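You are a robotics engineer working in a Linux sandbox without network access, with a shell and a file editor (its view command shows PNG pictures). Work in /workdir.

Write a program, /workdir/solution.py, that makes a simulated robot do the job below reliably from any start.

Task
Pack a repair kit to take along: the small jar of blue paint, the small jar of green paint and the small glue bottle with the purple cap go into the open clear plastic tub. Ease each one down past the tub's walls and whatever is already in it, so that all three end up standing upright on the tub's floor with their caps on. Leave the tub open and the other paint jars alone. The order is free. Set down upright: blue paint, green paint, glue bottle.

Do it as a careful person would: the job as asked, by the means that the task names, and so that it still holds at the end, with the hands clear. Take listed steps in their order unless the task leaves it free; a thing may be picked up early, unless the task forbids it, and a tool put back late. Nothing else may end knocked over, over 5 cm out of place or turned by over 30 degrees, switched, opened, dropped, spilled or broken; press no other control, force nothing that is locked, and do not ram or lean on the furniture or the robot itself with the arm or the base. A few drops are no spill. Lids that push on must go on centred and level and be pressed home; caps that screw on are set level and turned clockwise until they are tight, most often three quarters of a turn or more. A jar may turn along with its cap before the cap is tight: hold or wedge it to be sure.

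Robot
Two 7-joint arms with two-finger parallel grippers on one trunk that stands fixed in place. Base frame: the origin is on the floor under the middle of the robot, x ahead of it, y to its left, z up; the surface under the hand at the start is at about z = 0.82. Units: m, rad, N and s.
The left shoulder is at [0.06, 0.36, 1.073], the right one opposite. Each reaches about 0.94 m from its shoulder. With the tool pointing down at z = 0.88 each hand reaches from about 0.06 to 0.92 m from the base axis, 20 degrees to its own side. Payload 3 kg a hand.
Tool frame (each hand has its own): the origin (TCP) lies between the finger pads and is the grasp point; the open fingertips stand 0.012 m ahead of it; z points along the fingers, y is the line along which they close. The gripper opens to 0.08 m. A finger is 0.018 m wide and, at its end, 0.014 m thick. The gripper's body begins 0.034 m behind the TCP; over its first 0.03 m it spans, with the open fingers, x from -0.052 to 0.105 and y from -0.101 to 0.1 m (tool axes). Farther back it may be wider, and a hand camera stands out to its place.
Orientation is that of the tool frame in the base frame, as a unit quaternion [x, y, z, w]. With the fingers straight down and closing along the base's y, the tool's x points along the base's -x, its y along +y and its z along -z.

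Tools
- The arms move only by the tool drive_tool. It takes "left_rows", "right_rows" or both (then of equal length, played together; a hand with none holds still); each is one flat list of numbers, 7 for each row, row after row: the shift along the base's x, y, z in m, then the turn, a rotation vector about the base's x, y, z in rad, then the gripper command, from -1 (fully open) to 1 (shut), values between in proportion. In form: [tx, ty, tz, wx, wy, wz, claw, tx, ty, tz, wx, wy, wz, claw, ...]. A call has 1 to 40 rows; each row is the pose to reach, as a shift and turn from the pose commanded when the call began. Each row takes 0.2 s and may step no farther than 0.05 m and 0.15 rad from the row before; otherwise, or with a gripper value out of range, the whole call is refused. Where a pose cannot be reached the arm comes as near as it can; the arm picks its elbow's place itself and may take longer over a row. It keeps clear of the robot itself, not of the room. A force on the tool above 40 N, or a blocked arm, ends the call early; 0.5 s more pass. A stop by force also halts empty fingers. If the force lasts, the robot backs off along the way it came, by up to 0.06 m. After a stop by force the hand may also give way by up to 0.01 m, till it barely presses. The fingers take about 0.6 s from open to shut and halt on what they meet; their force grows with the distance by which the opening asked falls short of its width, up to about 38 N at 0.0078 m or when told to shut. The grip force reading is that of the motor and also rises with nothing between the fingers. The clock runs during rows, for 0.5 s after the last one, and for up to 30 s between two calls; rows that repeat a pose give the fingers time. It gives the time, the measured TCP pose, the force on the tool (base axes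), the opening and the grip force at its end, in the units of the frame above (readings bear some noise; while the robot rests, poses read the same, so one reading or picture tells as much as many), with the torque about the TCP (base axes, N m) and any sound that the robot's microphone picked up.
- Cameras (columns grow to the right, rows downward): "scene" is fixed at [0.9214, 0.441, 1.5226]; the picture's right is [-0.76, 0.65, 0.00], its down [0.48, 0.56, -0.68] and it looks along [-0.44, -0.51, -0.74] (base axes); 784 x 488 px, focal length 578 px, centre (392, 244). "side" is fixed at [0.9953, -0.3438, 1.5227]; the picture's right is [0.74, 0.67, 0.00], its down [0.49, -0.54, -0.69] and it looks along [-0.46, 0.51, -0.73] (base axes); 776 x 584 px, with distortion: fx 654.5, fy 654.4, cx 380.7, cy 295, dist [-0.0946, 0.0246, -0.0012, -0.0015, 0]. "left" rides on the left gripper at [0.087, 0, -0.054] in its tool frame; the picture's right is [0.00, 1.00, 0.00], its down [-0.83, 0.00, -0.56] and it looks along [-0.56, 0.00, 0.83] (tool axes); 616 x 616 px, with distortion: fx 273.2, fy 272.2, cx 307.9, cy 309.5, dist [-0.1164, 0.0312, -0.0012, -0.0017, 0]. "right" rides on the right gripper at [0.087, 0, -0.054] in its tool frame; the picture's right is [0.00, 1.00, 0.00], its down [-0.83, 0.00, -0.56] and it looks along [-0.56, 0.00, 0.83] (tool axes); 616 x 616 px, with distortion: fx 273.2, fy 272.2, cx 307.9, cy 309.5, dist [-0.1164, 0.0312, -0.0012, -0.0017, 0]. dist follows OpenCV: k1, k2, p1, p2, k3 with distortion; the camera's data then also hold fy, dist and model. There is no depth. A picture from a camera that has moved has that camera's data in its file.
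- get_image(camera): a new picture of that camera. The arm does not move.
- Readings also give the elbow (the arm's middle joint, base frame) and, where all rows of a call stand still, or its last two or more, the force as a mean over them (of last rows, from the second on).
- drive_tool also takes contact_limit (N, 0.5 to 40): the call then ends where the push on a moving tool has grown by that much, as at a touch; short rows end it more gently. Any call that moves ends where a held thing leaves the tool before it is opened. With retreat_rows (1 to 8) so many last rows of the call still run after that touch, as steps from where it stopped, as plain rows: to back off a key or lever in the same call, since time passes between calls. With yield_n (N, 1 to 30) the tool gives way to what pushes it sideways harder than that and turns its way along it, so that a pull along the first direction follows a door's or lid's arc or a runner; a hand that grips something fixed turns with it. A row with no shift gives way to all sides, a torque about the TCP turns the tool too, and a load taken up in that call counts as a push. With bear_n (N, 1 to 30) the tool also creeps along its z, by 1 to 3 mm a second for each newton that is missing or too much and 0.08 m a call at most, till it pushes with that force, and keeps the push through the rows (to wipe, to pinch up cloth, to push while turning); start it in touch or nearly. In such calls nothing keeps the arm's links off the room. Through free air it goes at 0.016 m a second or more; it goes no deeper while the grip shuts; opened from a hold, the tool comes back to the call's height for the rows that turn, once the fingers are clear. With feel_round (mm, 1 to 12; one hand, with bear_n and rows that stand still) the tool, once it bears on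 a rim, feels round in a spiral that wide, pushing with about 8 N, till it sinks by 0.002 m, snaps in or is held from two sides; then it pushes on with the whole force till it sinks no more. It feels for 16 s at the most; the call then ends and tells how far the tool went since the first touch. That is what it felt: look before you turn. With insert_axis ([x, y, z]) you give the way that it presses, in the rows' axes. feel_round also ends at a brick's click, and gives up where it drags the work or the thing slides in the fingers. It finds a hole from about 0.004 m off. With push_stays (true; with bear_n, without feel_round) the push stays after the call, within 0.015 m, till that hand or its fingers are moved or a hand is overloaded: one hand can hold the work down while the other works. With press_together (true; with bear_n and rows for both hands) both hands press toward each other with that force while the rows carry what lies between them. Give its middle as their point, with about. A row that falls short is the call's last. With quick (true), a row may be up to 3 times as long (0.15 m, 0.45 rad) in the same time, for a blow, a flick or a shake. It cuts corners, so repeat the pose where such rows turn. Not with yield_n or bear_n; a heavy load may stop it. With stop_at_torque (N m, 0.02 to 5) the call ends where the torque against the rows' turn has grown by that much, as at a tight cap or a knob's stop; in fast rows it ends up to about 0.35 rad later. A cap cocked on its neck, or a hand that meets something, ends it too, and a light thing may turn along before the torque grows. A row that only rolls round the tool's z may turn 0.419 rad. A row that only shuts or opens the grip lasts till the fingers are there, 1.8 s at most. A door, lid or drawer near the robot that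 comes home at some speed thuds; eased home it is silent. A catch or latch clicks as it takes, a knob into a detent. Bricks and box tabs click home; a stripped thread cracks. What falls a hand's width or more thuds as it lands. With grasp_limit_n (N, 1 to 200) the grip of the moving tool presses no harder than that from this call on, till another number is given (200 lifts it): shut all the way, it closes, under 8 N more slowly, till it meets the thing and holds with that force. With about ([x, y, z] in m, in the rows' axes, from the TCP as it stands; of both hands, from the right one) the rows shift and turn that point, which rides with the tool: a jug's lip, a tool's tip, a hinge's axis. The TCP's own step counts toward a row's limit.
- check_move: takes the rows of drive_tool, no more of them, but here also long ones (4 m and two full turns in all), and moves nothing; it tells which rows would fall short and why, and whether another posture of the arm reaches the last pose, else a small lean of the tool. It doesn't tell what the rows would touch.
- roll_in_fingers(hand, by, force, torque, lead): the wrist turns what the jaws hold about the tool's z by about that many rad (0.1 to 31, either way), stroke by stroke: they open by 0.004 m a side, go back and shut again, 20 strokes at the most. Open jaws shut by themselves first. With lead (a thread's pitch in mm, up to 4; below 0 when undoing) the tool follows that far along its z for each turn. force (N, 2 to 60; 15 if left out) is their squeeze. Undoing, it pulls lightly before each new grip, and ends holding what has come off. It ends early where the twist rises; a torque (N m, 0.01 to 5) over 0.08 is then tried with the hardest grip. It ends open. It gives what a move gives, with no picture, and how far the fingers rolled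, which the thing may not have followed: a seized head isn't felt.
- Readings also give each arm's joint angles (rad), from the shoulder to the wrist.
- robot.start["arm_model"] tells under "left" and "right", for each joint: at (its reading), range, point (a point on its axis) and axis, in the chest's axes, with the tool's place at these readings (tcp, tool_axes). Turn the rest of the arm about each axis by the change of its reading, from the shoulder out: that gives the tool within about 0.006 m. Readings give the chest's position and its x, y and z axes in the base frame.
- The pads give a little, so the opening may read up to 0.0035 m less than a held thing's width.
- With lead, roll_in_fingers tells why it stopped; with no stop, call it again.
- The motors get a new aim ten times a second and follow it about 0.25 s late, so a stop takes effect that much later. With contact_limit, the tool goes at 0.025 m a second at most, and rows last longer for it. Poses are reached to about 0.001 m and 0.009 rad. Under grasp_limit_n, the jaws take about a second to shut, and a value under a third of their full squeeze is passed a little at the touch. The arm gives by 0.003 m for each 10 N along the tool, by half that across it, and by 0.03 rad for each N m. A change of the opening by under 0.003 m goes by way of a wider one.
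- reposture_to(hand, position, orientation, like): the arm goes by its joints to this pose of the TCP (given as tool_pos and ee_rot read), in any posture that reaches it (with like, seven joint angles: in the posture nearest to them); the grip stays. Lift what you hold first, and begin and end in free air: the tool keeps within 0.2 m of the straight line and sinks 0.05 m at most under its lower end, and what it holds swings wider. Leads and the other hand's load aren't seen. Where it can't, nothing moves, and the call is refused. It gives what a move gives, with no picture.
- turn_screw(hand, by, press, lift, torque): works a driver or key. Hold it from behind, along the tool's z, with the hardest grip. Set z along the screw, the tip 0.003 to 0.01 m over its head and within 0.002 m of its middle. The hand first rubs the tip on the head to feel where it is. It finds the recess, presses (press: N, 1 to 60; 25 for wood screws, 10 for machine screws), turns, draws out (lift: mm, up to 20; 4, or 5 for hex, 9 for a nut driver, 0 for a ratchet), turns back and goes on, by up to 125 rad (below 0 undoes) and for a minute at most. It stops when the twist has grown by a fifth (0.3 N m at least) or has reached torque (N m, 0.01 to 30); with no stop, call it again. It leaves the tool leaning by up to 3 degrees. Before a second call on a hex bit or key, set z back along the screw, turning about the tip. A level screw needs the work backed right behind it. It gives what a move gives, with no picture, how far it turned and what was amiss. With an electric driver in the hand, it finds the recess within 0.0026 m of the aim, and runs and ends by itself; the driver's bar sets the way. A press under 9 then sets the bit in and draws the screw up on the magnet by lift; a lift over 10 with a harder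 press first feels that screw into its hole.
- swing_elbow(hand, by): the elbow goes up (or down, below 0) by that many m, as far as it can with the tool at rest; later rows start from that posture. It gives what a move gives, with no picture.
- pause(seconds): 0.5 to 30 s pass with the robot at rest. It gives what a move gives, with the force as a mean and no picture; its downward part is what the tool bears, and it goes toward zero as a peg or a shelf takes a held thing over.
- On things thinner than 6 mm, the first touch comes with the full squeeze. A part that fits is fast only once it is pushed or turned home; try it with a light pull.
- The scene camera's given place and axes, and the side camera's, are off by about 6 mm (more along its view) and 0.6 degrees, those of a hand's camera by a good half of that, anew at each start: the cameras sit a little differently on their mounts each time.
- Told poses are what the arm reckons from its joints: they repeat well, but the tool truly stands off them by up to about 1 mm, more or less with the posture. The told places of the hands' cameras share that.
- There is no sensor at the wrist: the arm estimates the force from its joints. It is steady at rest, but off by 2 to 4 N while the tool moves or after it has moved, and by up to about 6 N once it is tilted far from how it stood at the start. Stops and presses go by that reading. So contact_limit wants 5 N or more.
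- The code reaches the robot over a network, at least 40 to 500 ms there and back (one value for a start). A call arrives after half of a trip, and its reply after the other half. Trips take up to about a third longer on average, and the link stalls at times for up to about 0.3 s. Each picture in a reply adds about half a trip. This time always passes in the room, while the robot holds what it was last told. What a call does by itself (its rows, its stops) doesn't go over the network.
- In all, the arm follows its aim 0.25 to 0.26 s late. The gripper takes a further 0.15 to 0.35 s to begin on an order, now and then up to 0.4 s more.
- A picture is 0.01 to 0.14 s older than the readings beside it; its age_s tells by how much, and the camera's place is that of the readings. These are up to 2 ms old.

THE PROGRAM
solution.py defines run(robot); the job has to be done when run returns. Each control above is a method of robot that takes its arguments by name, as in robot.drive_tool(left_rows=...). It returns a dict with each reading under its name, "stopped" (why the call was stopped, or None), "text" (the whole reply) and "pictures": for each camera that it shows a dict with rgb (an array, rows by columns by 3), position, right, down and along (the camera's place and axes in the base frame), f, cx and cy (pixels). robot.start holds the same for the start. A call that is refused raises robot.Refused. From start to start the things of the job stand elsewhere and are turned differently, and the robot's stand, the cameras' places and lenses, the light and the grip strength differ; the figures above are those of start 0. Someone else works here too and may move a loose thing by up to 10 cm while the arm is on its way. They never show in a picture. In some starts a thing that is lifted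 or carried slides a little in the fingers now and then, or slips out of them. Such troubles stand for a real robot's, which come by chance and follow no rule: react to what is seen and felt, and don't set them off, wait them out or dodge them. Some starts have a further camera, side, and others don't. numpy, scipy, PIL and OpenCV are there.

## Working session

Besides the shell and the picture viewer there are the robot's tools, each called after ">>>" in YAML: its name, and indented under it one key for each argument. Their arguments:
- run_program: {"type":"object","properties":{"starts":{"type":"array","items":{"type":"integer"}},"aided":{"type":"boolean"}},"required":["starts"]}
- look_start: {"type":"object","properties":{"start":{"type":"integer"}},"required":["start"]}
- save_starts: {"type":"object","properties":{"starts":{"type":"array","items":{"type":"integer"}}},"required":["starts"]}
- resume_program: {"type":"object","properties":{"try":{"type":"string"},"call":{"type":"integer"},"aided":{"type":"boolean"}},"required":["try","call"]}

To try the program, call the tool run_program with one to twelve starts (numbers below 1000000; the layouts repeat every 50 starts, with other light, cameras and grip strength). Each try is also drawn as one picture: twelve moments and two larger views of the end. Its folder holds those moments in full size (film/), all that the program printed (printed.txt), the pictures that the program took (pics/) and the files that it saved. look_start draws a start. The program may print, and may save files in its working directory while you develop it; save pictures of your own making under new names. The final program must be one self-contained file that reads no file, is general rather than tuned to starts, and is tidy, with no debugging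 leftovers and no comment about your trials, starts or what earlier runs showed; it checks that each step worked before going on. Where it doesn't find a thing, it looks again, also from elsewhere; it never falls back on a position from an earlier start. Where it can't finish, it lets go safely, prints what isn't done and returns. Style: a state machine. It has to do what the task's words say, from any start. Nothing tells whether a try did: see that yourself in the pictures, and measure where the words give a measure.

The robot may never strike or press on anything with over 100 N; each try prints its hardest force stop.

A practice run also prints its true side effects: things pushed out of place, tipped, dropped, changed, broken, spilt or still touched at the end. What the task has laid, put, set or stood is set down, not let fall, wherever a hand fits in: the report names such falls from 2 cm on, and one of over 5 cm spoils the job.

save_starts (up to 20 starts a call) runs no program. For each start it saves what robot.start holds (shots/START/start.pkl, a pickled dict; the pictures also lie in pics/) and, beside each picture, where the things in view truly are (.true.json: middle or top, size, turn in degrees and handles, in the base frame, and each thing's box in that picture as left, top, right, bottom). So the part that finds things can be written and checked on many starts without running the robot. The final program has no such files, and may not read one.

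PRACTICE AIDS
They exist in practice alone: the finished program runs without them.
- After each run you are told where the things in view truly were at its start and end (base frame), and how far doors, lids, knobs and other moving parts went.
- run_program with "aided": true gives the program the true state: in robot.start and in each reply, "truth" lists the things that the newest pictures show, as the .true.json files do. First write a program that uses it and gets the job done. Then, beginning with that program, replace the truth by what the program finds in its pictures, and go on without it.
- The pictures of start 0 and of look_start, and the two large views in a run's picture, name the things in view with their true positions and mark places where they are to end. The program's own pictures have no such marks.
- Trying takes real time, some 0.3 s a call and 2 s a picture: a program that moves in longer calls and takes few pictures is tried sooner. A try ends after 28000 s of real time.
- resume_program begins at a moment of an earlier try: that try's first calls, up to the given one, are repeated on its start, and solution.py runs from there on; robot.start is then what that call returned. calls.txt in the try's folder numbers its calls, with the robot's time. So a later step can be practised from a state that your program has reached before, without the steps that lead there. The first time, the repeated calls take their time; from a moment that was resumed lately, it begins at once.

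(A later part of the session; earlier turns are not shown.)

```bash
cd /workdir && cat src/f_job.py
```

```text
# ---------------------------------------------------------------- the job

# Poses of the left hand (x, y, z, yaw and lean in degrees) for pictures of the bench; the right hand mirrors them.
CALIBRATION_POSES = ((0.62, 0.20, 1.08, 0, 0), (0.70, 0.20, 1.02, -60, 0), (0.74, 0.20, 0.98, 0, -15),
                     (0.70, 0.22, 1.03, 60, 0), (0.64, 0.20, 0.97, 10, 0))
SEARCH_POSES = (((0.70, 0.30, 1.06, 0, 0), (0.73, 0.17, 1.05, -35, 0)),
                ((0.66, 0.40, 1.12, 20, 0), (0.72, 0.16, 1.10, -70, 0), (0.60, 0.18, 1.04, 0, 0)),
                ((0.74, 0.36, 1.02, -20, 0), (0.78, 0.22, 1.03, 0, 10), (0.66, 0.16, 1.00, -50, 0)))
LOOK_ROUND_SPOTS = ((-0.05, -0.03), (-0.05, 0.03), (0.05, 0.03), (0.05, -0.03))
MOST_SURVEYS = 4
MOST_SEARCHES = 30
MOST_TRANSFERS = 40
MOST_UNPACKINGS = 4
MOST_TIPPINGS = 3
MOST_SHAKES = 6
CLEAR_RIM = 0.5
ROCKING = 0.15


class State(Enum):
    CALIBRATE = auto()
    SEARCH = auto()
    LOOK_ROUND = auto()
    INSPECT = auto()
    PLAN = auto()
    APPROACH = auto()
    GRASP = auto()
    CARRY = auto()
    AIM = auto()
    FOLLOW_TUB = auto()
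    LOWER = auto()
    PUT_ASIDE = auto()
    RELEASE = auto()
    WITHDRAW = auto()
    SHAKE_OFF = auto()
    BACK_OFF = auto()
    TAKE_TUB = auto()
    TIP_OUT = auto()
    RETURN_TUB = auto()
    FINISH = auto()
    END = auto()


class Packer:
    """The state machine: each state is a method that does one step, checks it and names the next state."""

    def __init__(self, robot):
        self.body = Body(robot)
        self.scene = None
        self.transfer = None
        self.tipping = None
        self.holding = False
        self.set_down = set()       # names of the things that a hand has set down in the tub
        self.failed = []            # grasps that came to nothing
        self.surveys = 0            # since a thing was last picked up
        self.searches = self.transfers = self.setbacks = self.unpackings = self.tippings = 0

    def run(self):
        state = State.CALIBRATE
        while state is not State.END:
            state = self.step(state)

    def step(self, state):
        try:
            return getattr(self, state.name.lower())()
        except self.body.robot.Refused as refusal:
            print(f"The robot refused a call: {refusal}")
            if state is State.TIP_OUT:
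                return State.RETURN_TUB
            if self.holding and state is not State.PUT_ASIDE:
                return State.PUT_ASIDE
            return State.END if state is State.FINISH else State.FINISH

    # ---- knowing the scene

    def survey(self, poses):
        views = {hand: [] for hand in HANDS}
        self.body.asked_gap = {hand: OPEN for hand in HANDS}
        for x, y, z, yaw, lean in poses:
            spots = {hand: Pose(np.array([x, y * side, z]), np.radians(yaw * side), np.radians(lean))
                     for hand, side in SIDE.items()}
            self.body.move_hands({hand: self.body.way_to(hand, spot) for hand, spot in spots.items()})
            for hand in HANDS:
                views[hand].append(self.body.look(hand))
        return views

    def take_stock(self, views):
        """Find the tub and the things anew."""
        self.surveys += 1
        tub = find_tub(views)
        if tub is None:
            return State.SEARCH if self.surveys < MOST_SURVEYS else State.FINISH
        expected = self.scene.with_tub_at(tub).things if self.scene else ()
        fits = [refit(views, thing, expected)[0] for thing in expected if thing.name in KIT]
        sure = [fit for fit in fits if fit]
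        bench = BenchMap(views, tub, self.scene and self.scene.bench)
        self.scene = Scene(tub, (*sure, *find_things(views, tub, bench, sure)), bench)
        bench.account_for(self.scene.things)
        self.set_down &= {thing.name for thing in sure if self.stands_in_tub(thing)}
        return State.LOOK_ROUND if self.scene.missing else State.INSPECT

    def confirm(self, view, around, needed=None):
        """Fit the things around a place to a new picture; False if one has gone, or another has come."""
        def shown(thing, pixels, radius):
            return pixels > 60 and view.faces(thing.middle) and np.linalg.norm((thing.middle - around)[:2]) < radius

        tub, things = self.scene.tub, []
        for thing in self.scene.things:
            fit, pixels = refit([view], thing, self.scene.things)
            things.append(fit if thing is needed or shown(thing, pixels, 0.14) else thing)
        if None in things:
            return False
        for thing in find_things([view], tub, self.scene.bench, things):
            cap, _, pixels = evidence([view], thing, things)
            if cap > 0.65 and shown(thing, pixels, 0.08):
                return False
        self.scene = replace(self.scene, things=tuple(things))
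        return True

    def tub_moved(self, view):
        """Whether the picture shows that the tub has left its place, or that it has come from there into view."""
        tub = self.scene.tub
        clearness, pixels = rim_evidence([view], settle_tub([view], tub, (1, 0.4)))
        found = find_tub([view], tub.surroundings)
        if found is not None and found.offset_from(tub) > 0.015:
            if rim_evidence([view], found)[0] > max(clearness + 0.1, CLEAR_RIM):
                return True
        return pixels > 250 and clearness < 0.2

    def stands_in_tub(self, thing):
        return thing.upright and self.scene.tub.holds(thing)

    def free_eye(self, target):
        """The hand that is to look down on the target, with its fingers opening and the other hand out of the way."""
        costs = {hand: viewpoint(self.body.reach[hand], target, 0.19, self.body.pose(hand).yaw, 0.0)[0] for hand in HANDS}
        hand = self.hand if self.transfer and np.isfinite(costs[self.hand]) else min(costs, key=costs.get)
        self.body.park(*(other for other in HANDS if other != hand))
        self.body.asked_gap[hand] = OPEN
        return hand

    def look_down(self, hand, target, distance, turn=0.0):
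        here = self.body.pose(hand)
        _, pose = viewpoint(self.body.reach[hand], target, distance, here.yaw + turn, here.lean)
        self.body.move(hand, *self.body.way_to(hand, pose), speed=0.15)
        return self.look(hand)

    def look(self, hand):
        view = self.body.look(hand)
        return view.without([self.held_thing()], self.transfer.slack) if self.holding else view

    # ---- the thing in the hand

    @property
    def hand(self):
        return self.transfer.grasp.hand

    def held_thing(self):
        pose, grasp = self.body.pose(self.hand), self.transfer.grasp
        return Thing(self.transfer.thing.name, pose.position + pose.axes @ grasp.foot, pose.axes @ grasp.axis)

    def still_held(self):
        self.holding = self.body.gap(self.hand) > 2 * self.transfer.thing.shape.cap_radius - 0.006
        return self.holding

    def carry_height(self, transfer, start):
        """The TCP's height at which the thing clears everything on its way, even if it slides in the fingers."""
        grasp, place = transfer.grasp, transfer.place
        hang = max(grasp.pose.position[2] - transfer.thing.foot[2], place.position[2] - transfer.goal.foot[2], 0.02)
        if not transfer.thing.upright:
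            hang = max(hang + 0.015, 0.04)
        return self.scene.top_along(start.position, place.position) + hang + transfer.slack + 0.01

    def hover(self, transfer):
        thing, pose = transfer.thing, transfer.grasp.pose
        top = thing.at(thing.shape.height)[2] + (0.0 if thing.upright else thing.shape.radius)
        return pose.at_height(max(top + 0.035, pose.position[2] + 0.04))

    def ready_for(self, hand, poses):
        """Take the other hand out of the way; True if the arm can follow the poses from here, or else from its rest."""
        for resting_hands in ([other for other in HANDS if other != hand], HANDS):
            self.body.park(*resting_hands)
            if self.body.can_follow(hand, [*self.body.way_to(hand, poses[0]), *poses[1:]]):
                return True
        return False

    def take_on(self, options):
        """Make the first of the transfers that the arm can do the present one."""
        for transfer in options:
            pick, place = transfer.grasp.pose, transfer.place
            z = self.carry_height(transfer, pick)
            if any(transfer.grasp.resembles(grasp) for grasp in self.failed):
                continue
            if self.ready_for(transfer.grasp.hand, [pick, pick.at_height(z), place.at_height(z), place]):
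                self.transfer, self.setbacks = transfer, 0
                return True
        return False

    def retarget(self, goals):
        """Choose among the goals a new one for the thing in the hand; False if none can be reached."""
        thing, grasp = self.transfer.thing, self.transfer.grasp
        options = [option for goal in goals for option in transfers(self.body.reach, self.scene, thing, [grasp], goal)]
        for option in sorted(options, key=lambda option: option.cost)[:6]:
            z = self.carry_height(option, self.body.pose(self.hand))
            if self.body.can_follow(self.hand, [option.place.at_height(z), option.place]):
                self.transfer = option
                return True
        return False

    # ---- states

    def calibrate(self):
        views = self.survey(CALIBRATION_POSES)
        for hand in HANDS:
            self.body.mount[hand] = calibrate_mount(views[hand])[0]
        return self.take_stock(views["left"] + views["right"])

    def search(self):
        self.searches += 1
        if self.searches > MOST_SEARCHES:
            return State.FINISH
        views = self.survey(SEARCH_POSES[self.surveys % len(SEARCH_POSES)])
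        self.transfer = None
        return self.take_stock(views["left"] + views["right"])

    def look_round(self):
        """Look closely into and round the tub for what is missing; search on from elsewhere if it isn't there."""
        tub = self.scene.tub
        hand = self.free_eye(tub.middle)
        views = [self.look_down(hand, tub.to_base(corner, RIM_Z), 0.19) for corner in LOOK_ROUND_SPOTS]
        for name in self.scene.missing:
            thing = find_fallen(views, name, tub, self.scene.things)
            if thing is not None:
                self.scene = self.scene.plus(thing if name == GLUE else name_jars(views, [thing], self.scene.missing)[0])
        self.scene.bench.account_for(self.scene.things)
        return State.SEARCH if self.scene.missing and self.surveys < MOST_SURVEYS else State.INSPECT

    def inspect(self):
        """Look down into the tub: where exactly it stands, and whether all in it stands where it should."""
        target = self.scene.tub.middle
        view = self.look_down(self.free_eye(target), target, 0.19)
        tub = settle_tub([view], self.scene.tub)
        if rim_evidence([view], tub)[0] < CLEAR_RIM or tub.offset_from(self.scene.tub) > 0.01:
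            return State.SEARCH
        self.scene = replace(self.scene, tub=tub)
        return State.PLAN if self.confirm(view, target) else State.SEARCH

    def plan(self):
        """What has fallen into the tub comes first: pick it up, else clear its neighbours away, else tip it out."""
        self.transfers += 1
        if self.transfers > MOST_TRANSFERS:
            return State.FINISH
        reaches, scene = self.body.reach, self.scene
        inside = [thing for thing in scene.things if scene.tub.holds(thing) and (scene.missing or thing.name in KIT)]
        fallen = [thing for thing in inside if thing.name not in self.set_down]
        todo = [thing for thing in map(scene.named, KIT) if thing and thing not in inside]
        if fallen and self.take_on(next_transfers(reaches, scene, fallen, todo)):
            return State.APPROACH
        if fallen and self.unpackings < MOST_UNPACKINGS:
            if self.take_on(unpacking_transfers(reaches, scene, [thing for thing in inside if thing not in fallen])):
                self.unpackings += 1
                return State.APPROACH
        if fallen and self.tippings < MOST_TIPPINGS:
            for self.tipping in tippings(reaches, scene)[:10]:
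                pick = self.tipping.pick
                if self.ready_for(self.tipping.hand, [pick, pick.moved(TUB_LIFT * UP), *self.tipping.route[:-1]]):
                    return State.TAKE_TUB
        if self.take_on(next_transfers(reaches, scene, todo, [])):
            return State.APPROACH
        if self.failed and (todo or fallen):
            self.failed.clear()
            return State.SEARCH
        return State.SEARCH if scene.missing and self.surveys < MOST_SURVEYS else State.FINISH

    def approach(self):
        """Come over the thing and make sure that it, and all around it, is still there."""
        transfer, thing = self.transfer, self.transfer.thing
        if not self.body.move(self.hand, *self.body.way_to(self.hand, self.hover(transfer)), gap=transfer.grasp.opening):
            return State.BACK_OFF
        view = self.look(self.hand)
        if not self.confirm(view, thing.middle, thing):
            return State.BACK_OFF
        seen, grasp = self.scene.named(thing.name), transfer.grasp
        turn = 0.0 if thing.upright else wrapped(seen.heading - thing.heading)
        pose = replace(grasp.pose, yaw=grasp.pose.yaw + turn)
        grasp = replace(grasp, pose=replace(pose, position=seen.foot - pose.axes @ grasp.foot))
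        self.transfer = replace(transfer, thing=seen, grasp=grasp)
        return State.GRASP

    def grasp(self):
        grasp = self.transfer.grasp
        if not self.body.move(self.hand, self.hover(self.transfer), grasp.pose, speed=0.05, contact_limit=8):
            return State.BACK_OFF
        gap = self.body.grip(self.hand, *np.arange(grasp.opening - 0.005, grasp.width - 0.008, -0.005), SHUT)
        if not -0.004 < gap - grasp.width < 0.003:
            self.body.grip(self.hand, grasp.opening)
            return State.BACK_OFF
        self.holding, self.surveys = True, 0
        self.scene = self.scene.without(self.transfer.thing)
        self.set_down.discard(self.transfer.thing.name)
        return State.CARRY

    def carry(self):
        here, place = self.body.pose(self.hand), self.transfer.place
        z = self.carry_height(self.transfer, here)
        for pose, speed in ((here.at_height(max(z, here.position[2])), 0.08), (place.at_height(z), 0.15)):
            arrived = self.body.move(self.hand, pose, speed=speed)
            if not self.still_held():
                return State.BACK_OFF
            if not arrived:
                return State.PUT_ASIDE
        return State.AIM

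    def aim(self):
        """A last look from over the goal, for things that have been moved meanwhile."""
        view = self.look(self.hand)
        if self.scene.tub.holds(self.transfer.goal) and self.tub_moved(view):
            return State.FOLLOW_TUB
        return State.LOWER

    def follow_tub(self):
        """Find the tub and what is in it again, with the thing in the hand."""
        self.setbacks += 1
        if self.setbacks > 3:
            return State.PUT_ASIDE
        old = self.scene.tub
        views = [self.look_down(self.hand, old.middle, 0.28, turn) for turn in (0.5, -0.5)]
        tub = find_tub(views)
        if tub is not None:
            views.append(self.look_down(self.hand, tub.middle, 0.19))
            tub = settle_tub(views[-1:], tub)
        if not self.still_held():
            return State.BACK_OFF
        if tub is None:
            return State.PUT_ASIDE
        self.scene = self.scene.with_tub_at(tub)
        goals = [Thing(self.transfer.thing.name, tub.to_base(slot, FLOOR_Z), UP) for slot in SLOTS]
        return State.CARRY if self.confirm(views[-1], goals[1].foot) and self.retarget(goals) else State.PUT_ASIDE

    def lower(self):
        """Ease the thing down until it stands: at the planned height, or higher if it has slid in the fingers."""
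        hand, place, above = self.hand, self.transfer.place, self.body.pose(self.hand)
        free = self.body.move(hand, place.moved((self.transfer.slack + 0.004) * UP), speed=0.05, contact_limit=8)
        for _ in range(5 if free else 0):
            before = self.body.pose(hand).position[2]
            self.body.move(hand, place.moved(-0.003 * UP), speed=0.012, contact_limit=6)
            z = self.body.pose(hand).position[2]
            if not self.still_held():
                break
            if z < place.position[2] + 0.002 or before - z < 0.0015:
                if z < place.position[2] + self.transfer.slack:
                    return State.RELEASE
                break
        if not self.still_held():
            return State.BACK_OFF
        self.body.move(hand, above, speed=0.06)
        return State.FOLLOW_TUB if self.scene.tub.holds(self.transfer.goal) else State.PUT_ASIDE

    def put_aside(self):
        """Set the thing in the hand down on a free part of the bench."""
        self.setbacks += 1
        thing, here = self.transfer.thing, self.body.pose(self.hand)
        spots = free_spots(self.scene, here.position, 12)
        goals = [thing] * (self.setbacks < 5) + [Thing(thing.name, spot, UP) for spot in spots]
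        if self.setbacks < 7 and self.retarget(goals):
            return State.CARRY
        self.body.move(self.hand, here.at_height(BENCH_Z + 0.02), speed=0.02, contact_limit=6)
        return State.RELEASE

    def release(self):
        self.body.grip(self.hand, self.transfer.release_gap)
        self.holding, self.setbacks = False, 0
        return State.WITHDRAW

    def withdraw(self):
        """Lift the open hand off the thing, and see that the thing stays behind and stands as it should."""
        hand, goal, low = self.hand, self.transfer.goal, self.body.pose(self.hand)
        before = self.look(hand)
        self.body.move(hand, low.moved(0.015 * UP), speed=0.05)
        if came_along(before, self.look(hand), goal) and self.setbacks < MOST_SHAKES:
            self.body.move(hand, low, speed=0.05, contact_limit=8)
            return State.SHAKE_OFF
        self.body.move(hand, low.moved(0.04 * UP), speed=0.08)
        self.scene = self.scene.plus(goal)
        if self.scene.tub.holds(goal):
            self.set_down.add(goal.name)
            return State.INSPECT
        self.body.asked_gap[hand] = OPEN
        return State.PLAN if self.confirm(self.look_down(hand, goal.middle, 0.2), goal.middle, goal) else State.SEARCH

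    def shake_off(self):
        """Free a thing that clings to a pad: press it on its support, harder each time; rock and twist the open hand."""
        self.setbacks += 1
        low = self.body.pose(self.hand)
        pressed, most = low.moved(-(0.004 + 0.002 * self.setbacks) * UP), max(abs(low.lean), ROCKING)
        rocked = [replace(pressed, lean=np.clip(low.lean + turn, -most, most)) for turn in (ROCKING, -ROCKING)]
        twisted = [replace(pressed, yaw=low.yaw + turn) for turn in (ROCKING, -ROCKING)]
        for swings in (rocked, twisted):
            self.body.move(self.hand, pressed, *swings, pressed, low, speed=0.1)
        return State.WITHDRAW

    def back_off(self):
        """Take the empty hand straight up, and let whatever it has lost come to rest."""
        self.holding = False
        self.failed.append(self.transfer.grasp)
        here = self.body.pose(self.hand)
        self.body.move(self.hand, here.at_height(max(here.position[2], TRAVEL_Z)), speed=0.08)
        return State.SEARCH

    def take_tub(self):
        hand, pick = self.tipping.hand, self.tipping.pick
        self.tippings += 1
        self.transfer = None
        if (self.body.move(hand, *self.body.way_to(hand, pick.moved(0.06 * UP)), gap=TUB_OPENING)
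                and self.body.move(hand, pick, speed=0.05, contact_limit=8)
                and 0.002 < self.body.grip(hand, 0.015, 0.01, 0.005, SHUT) < 0.011):
            return State.TIP_OUT
        return self.leave_tub()

    def tip_out(self):
        hand, pick, route = self.tipping.hand, self.tipping.pick, self.tipping.route
        if self.body.move(hand, pick.moved(TUB_LIFT * UP), route[0], speed=0.08):
            self.body.move(hand, *route[1:], speed=0.04)
        return State.RETURN_TUB

    def return_tub(self):
        hand, pick, here = self.tipping.hand, self.tipping.pick, self.body.pose(self.tipping.hand)
        above = pick.moved(TUB_LIFT * UP)
        self.body.move(hand, here.at_height(max(here.position[2], above.position[2])), above, speed=0.08)
        self.body.move(hand, pick.moved(-0.001 * UP), speed=0.04, contact_limit=6)
        return self.leave_tub()

    def leave_tub(self):
        hand = self.tipping.hand
        self.body.grip(hand, TUB_OPENING)
        self.body.move(hand, self.body.pose(hand).at_height(TRAVEL_Z), speed=0.06)
        return State.SEARCH

    def finish(self):
        self.body.park(*HANDS)
        undone = [name for name in KIT if name not in self.set_down]
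        print("Not set down upright in the tub: " + ", ".join(undone) if undone else "All three stand in the tub.")
        return State.END


def run(robot):
    Packer(robot).run()
```

```bash
cd /workdir && cat harness.py drop.py dropdata.py lib.py t_land.py summ.sh lg.sh odd.sh
```

```text
# ======== development harness
import pickle, time, traceback
N={'slate blue paint pot':BLUE,'moss green paint pot':GREEN,'super glue bottle':GLUE,'yellow ochre paint pot':OTHER,'storage tub':'tub'}
class Spy:
    def __init__(s,robot):
        s.r=robot;s.start={'arm_model':{h:{'point':[[0.06,0.36*y,0.0]]} for h,y in(('left',1),('right',-1))},**robot.start};s.Refused=robot.Refused;s.log=open('log.txt','w');s.W={};s.shots=[];s.p=None;s.state='';s.rel=None;s.note(robot.start)
    def say(s,*a): print(round(s.p.body.reading['clock'],1) if s.p else 0,*a,file=s.log,flush=True)
    def note(s,r):
        held=s.p.transfer.thing.name if s.p and s.p.holding else None
        for t in r.get('truth',[]):
            k=N.get(t['name'])
            if not k: continue
            if k in s.W and k!=held and s.state not in('TIP_OUT','RETURN_TUB') and (np.linalg.norm(np.array(t['centre'])-s.W[k]['centre'])>(.0012 if k=='tub' else .0025) or abs(t.get('tilt',0)-s.W[k].get('tilt',0))>4): s.say('   !moved',k,s.W[k]['centre'],'->',t['centre'],'yaw',t['yaw'],'tilt',t.get('tilt'))
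            s.W[k]=t
            if k==held and s.p.transfer and s.p.hand+'_tool_pos' in r:
                rel=(np.array(t['centre'])-r[s.p.hand+'_tool_pos'])@Rotation.from_quat(r[s.p.hand+'_ee_rot']).as_matrix()
                if s.rel is not None and np.linalg.norm(rel-s.rel)>.003: s.say('   !slid',k,(rel*1e3).round(),'was',(s.rel*1e3).round(),'tilt',t.get('tilt'),'gap',r[s.p.hand+'_finger_gap'],'tcp',r[s.p.hand+'_tool_pos'],'t',r['clock']);s.rel=rel
                if s.rel is None: s.rel=rel
        if not held: s.rel=None
    def __getattr__(s,n):
        def call(**k):
            try: r=getattr(s.r,n)(**k)
            except s.r.Refused as e: s.say('   refused',n,str(e)[:150]);raise
            if n=='get_image':
                s.shots.append((k['camera'],r['pictures'][k['camera']],{a:b for a,b in s.p.body.reading.items() if a not in('pictures','arm_model','truth','text')},s.state,r.get('truth',[])))
            if n=='check_move':
                if any('short' in a for a in r): s.say('   check:',r['text'].replace('\n',' ')[:200])
            else: s.note(r)
            if r.get('stopped'):
                h=[h for h in HANDS if h+'_rows' in k][0]
                s.say('   stop',r['stopped'][:70],r[h+'_tool_pos'],r[h+'_contact_force'],r[h+'_finger_gap'])
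            return r
        return call
class Logged(Packer):
    def step(self,state):
        s=self.body.robot;s.state=state.name;n=len(s.shots);t0=time.process_time()
        nxt=Packer.step(self,state);x=''
        if state is State.PLAN and nxt is State.APPROACH:
            t=self.transfer;x=f"{t.thing.name} {t.grasp.hand} c{t.cost:.1f} h{t.grasp.height} open{t.grasp.opening:.3f} pick{np.degrees([t.grasp.pose.yaw,t.grasp.pose.lean]).round()} place{np.degrees([t.place.yaw,t.place.lean]).round()} goal{t.goal.foot.round(3)} tilt{np.degrees(t.goal.tilt):.0f}"
        if nxt is State.TAKE_TUB:
            t=self.tipping;x=f'{t.hand} c{t.cost:.1f} pick{t.pick.position.round(3)}{np.degrees([t.pick.yaw,t.pick.lean]).round()} end{t.route[4].position.round(2)}{np.degrees([t.route[4].yaw,t.route[4].lean]).round()}'
        if state in(State.TAKE_TUB,State.TIP_OUT,State.RETURN_TUB): x=f"gap {self.body.gap(self.tipping.hand)} tub {s.W.get('tub',{}).get('centre')} {s.W.get('tub',{}).get('yaw')} {s.W.get('tub',{}).get('tilt')}"
        if state in(State.CALIBRATE,State.LOOK_ROUND,State.SEARCH,State.INSPECT,State.FOLLOW_TUB) and self.scene:
            x=f"tub{self.scene.tub.centre.round(3)}{np.degrees(self.scene.tub.yaw):.0f} "+' '.join(f"{t.name[:3]}{t.middle[:2].round(3)}"+('' if t.upright else f"t{np.degrees(t.tilt):.0f}h{np.degrees(t.heading):.0f}")+(f'z{t.level:.3f}' if t.level>.826 else '') for t in self.scene.things)
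        if state in(State.GRASP,State.LOWER) : x=f"gap {self.body.gap(self.hand)} dz {(self.body.pose(self.hand).position-(self.transfer.place if state is State.LOWER else self.transfer.grasp.pose).position)[2]*1e3:.1f} in hand {None if s.rel is None else (s.rel*1e3).round()}"
        s.say(state.name,'>',nxt.name,f'#{len(s.shots)} cpu{time.process_time()-t0:.1f}',x)
        return nxt
def run(robot):
    s=Spy(robot);s.p=p=Logged(s)
    try: p.run()
    except Exception: s.say(traceback.format_exc());raise
    finally:
        s.say('END',{k:(t['centre'],t.get('tilt')) for k,t in s.W.items()})
        pickle.dump(s.shots,open('shots.pkl','wb'));pickle.dump({h:(p.body.mount[h],0,0) for h in HANDS},open('mounts.pkl','wb'))

# ======== practice-only: deliberate drops
DROPS=2;DROP_FROM=.45;DROP_P=.5
_ga=Spy.__getattr__
def _sab(s,n):
    f=_ga(s,n)
    if n!='drive_tool': return f
    def call(**k):
        if 'rng' not in s.__dict__: s.rng=np.random.default_rng(int(time.time()*1e3)%100000);s.nd=0
        p=s.p
        if s.state=='CARRY' and p.holding and s.nd<DROPS and p.scene.tub.holds(p.transfer.goal):
            key=p.hand+'_rows';R=np.reshape(k[key],(-1,7))
            if np.hypot(*R[-1,:2])>.03 and s.rng.random()<(1 if p.transfer.thing.name==GLUE and s.nd==0 else DROP_P):
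                i=int(s.rng.uniform(DROP_FROM,1.)*len(R));R=np.r_[R,R[-1:].repeat(6,0)];R[i:i+2,6]=0.;s.nd+=1
                s.say('   !sabotage',p.transfer.thing.name,i,len(R)-6);k[key]=[float(x) for x in R.ravel()]
                f(**k);r=s.r.pause(seconds=2);s.note(r);t=s.W[p.transfer.thing.name];tub=Tub(np.array(s.W['tub']['centre'][:2]),np.radians(s.W['tub']['yaw']))
                s.say('   !landed',tub.to_local(np.array(t['centre'])).round(3),t['centre'][2],'tilt',t['tilt'],'yaw rel',t['yaw']-s.W['tub']['yaw'])
                return r
        return f(**k)
    return call
Spy.__getattr__=_sab

# ======== practice-only: close views after each deliberate drop
DROPS=5;DROP_FROM=.4;DROP_P=.65
_ts=Packer.take_stock
def _ts2(self,views):
    r=_ts(self,views);s=self.body.robot
    if r is State.INSPECT and s.__dict__.get('nd',0)>s.__dict__.get('seen_nd',0): r=State.LOOK_ROUND
    s.seen_nd=s.__dict__.get('nd',0)
    return r
Packer.take_stock=_ts2
import glob
from dev import *
for f in sorted(glob.glob('/workdir/src/[a-d]_*.py')): exec(compile(open(f).read(),f,'exec'))
# usage: t_land.py seed mode n ; mode lift|carry|moved : how many landing places can be solved
from lib import *
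import time,sys
from multiprocessing import Pool
D=pickle.load(open('scenes.pkl','rb'))
def get_scene(k):
    c,y,th,b=D[k];B=BenchMap.__new__(BenchMap);B.__dict__=dict(b)
    st=pickle.load(open('shots/%d/start.pkl'%k,'rb'))
    return Scene(Tub(c,y),tuple(Thing(*t) for t in th),B),{h:Reach(h,st) for h in HANDS}
def trial(a):
    seed,mode=a; rng=np.random.default_rng(seed); key=sorted(D)[rng.integers(len(D))]; sc,reaches=get_scene(key)
    n=rng.integers(3); k=KIT[n]
    for j in range(n): sc=sc.without(sc.named(KIT[j])).plus(Thing(KIT[j],sc.tub.to_base(SLOTS[(1,2)[j]],FLOOR_Z),UP))
    old=sc.named(k); rest=sc.without(old)
    while True:
        p=old.foot+np.r_[rng.normal(0,.05,2),0]
        if mode=='carry': p[:2]=old.foot[:2]+(sc.tub.centre-old.foot[:2])*rng.uniform(.2,1)+rng.normal(0,.07,2)
        ax=direction(np.pi/2,rng.uniform(0,2*np.pi)); th=Thing(k,p+old.shape.radius*UP-old.shape.height/2*ax,ax)
        if mode=='moved':
            p=old.foot+np.r_[rng.uniform(-.1,.1,2),0]; th=Thing(k,p,UP)
            if np.linalg.norm(p-old.foot)>.1: continue
        pts=np.array([th.at(h) for h in np.linspace(0.005,th.shape.height-.005,4)]);pts[:,2]=.83
        if rest.room_at(pts).min()>th.shape.radius-.004 and not sc.tub.holds(th) and p[0]>sc.bench.front+.01: break
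    sc=rest.plus(th); s=f'{seed} L{key} {k[:5]} {th.middle.round(2)} {np.degrees(th.heading):.0f} loc{sc.tub.to_local(th.middle).round(2)} rel{np.degrees(wrapped(th.heading-sc.tub.yaw)):.0f}: '; t0=time.time(); ok=False
    for step in range(5):
        t=next(next_transfers(reaches,sc,[sc.named(k)],[]),None)
        if t is None:
            notub=replace(sc,tub=Tub(np.array([2.,2.]),0.)).without(sc.named(k))
            notub=replace(notub,things=tuple(x for x in notub.things if not sc.tub.holds(x)))
            alone=replace(notub,things=())
            s+=f'NONE grasps {len(grasp_options(reaches,sc.without(sc.named(k)),sc.named(k)))} notub {len(grasp_options(reaches,notub,sc.named(k)))} alone {len(grasp_options(reaches,alone,sc.named(k)))}';break
        s+=f"[{t.grasp.hand[0]} c{t.cost:.0f} h{t.grasp.height} {np.degrees(t.grasp.pose.lean):.0f}>{np.degrees(t.place.lean):.0f} t{np.degrees(t.goal.tilt):.0f} d{np.linalg.norm(t.goal.middle-t.thing.middle):.2f}]"
        sc=sc.without(t.thing).plus(t.goal)
        if sc.tub.holds(t.goal): ok=True;break
    return ok,step,s+f' {time.time()-t0:.0f}s'
if __name__=='__main__':
    with Pool(2) as p: R=p.map(trial,[(int(sys.argv[1])+i,sys.argv[2]) for i in range(int(sys.argv[3]))])
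    for ok,n,s in R:
        if not ok: print(s)
    print(sys.argv[2],'solved',sum(r[0] for r in R),'of',len(R),'steps',np.bincount([r[1] for r in R if r[0]]))
#!/bin/sh
# one block per start: outcome, landings, odd states
for d in runs/$1_start*; do echo "== $d $(wc -l < $d/log.txt) $(cat $d/printed.txt)"; grep -E "landed|TUB|TIP|SHAKE|ASIDE|LOOK_ROUND > S|Trace|Error" $d/log.txt | cut -c1-${2:-100}; done
#!/bin/sh
# compact log: run, from time, to time, width
awk -v a=$2 -v b=$3 '$1>=a && $1<=b' runs/$1/log.txt | grep -vE 'force on the tool changed|APPROACH > GRASP|CARRY > AIM|AIM > LOWER|RELEASE > WITHDRAW|WITHDRAW > |BACK_OFF > SEARCH|sabotage' | sed -E 's/ #[0-9]+ cpu[0-9.]+//; s/ paint| bottle//g; s/ oth\[[^]]*\]//; s/([^0-9])0\./\1./g; s/  +/ /g; s/\[ /[/g; s/ \]/]/g' | cut -c1-${4:-150}
#!/bin/sh
# unusual lines of a run's logs
for d in runs/$1_start*; do echo "== $d"; grep -vE 'force on the tool changed|CALIBRATE > INSPECT|INSPECT > PLAN|PLAN > APPROACH|APPROACH > GRASP|GRASP > CARRY|CARRY > AIM|AIM > LOWER|LOWER > RELEASE.*dz -?[0-2]\.|RELEASE > WITHDRAW|WITHDRAW > INSPECT|FINISH|END' $d/log.txt | cut -c1-${2:-170}; done
```

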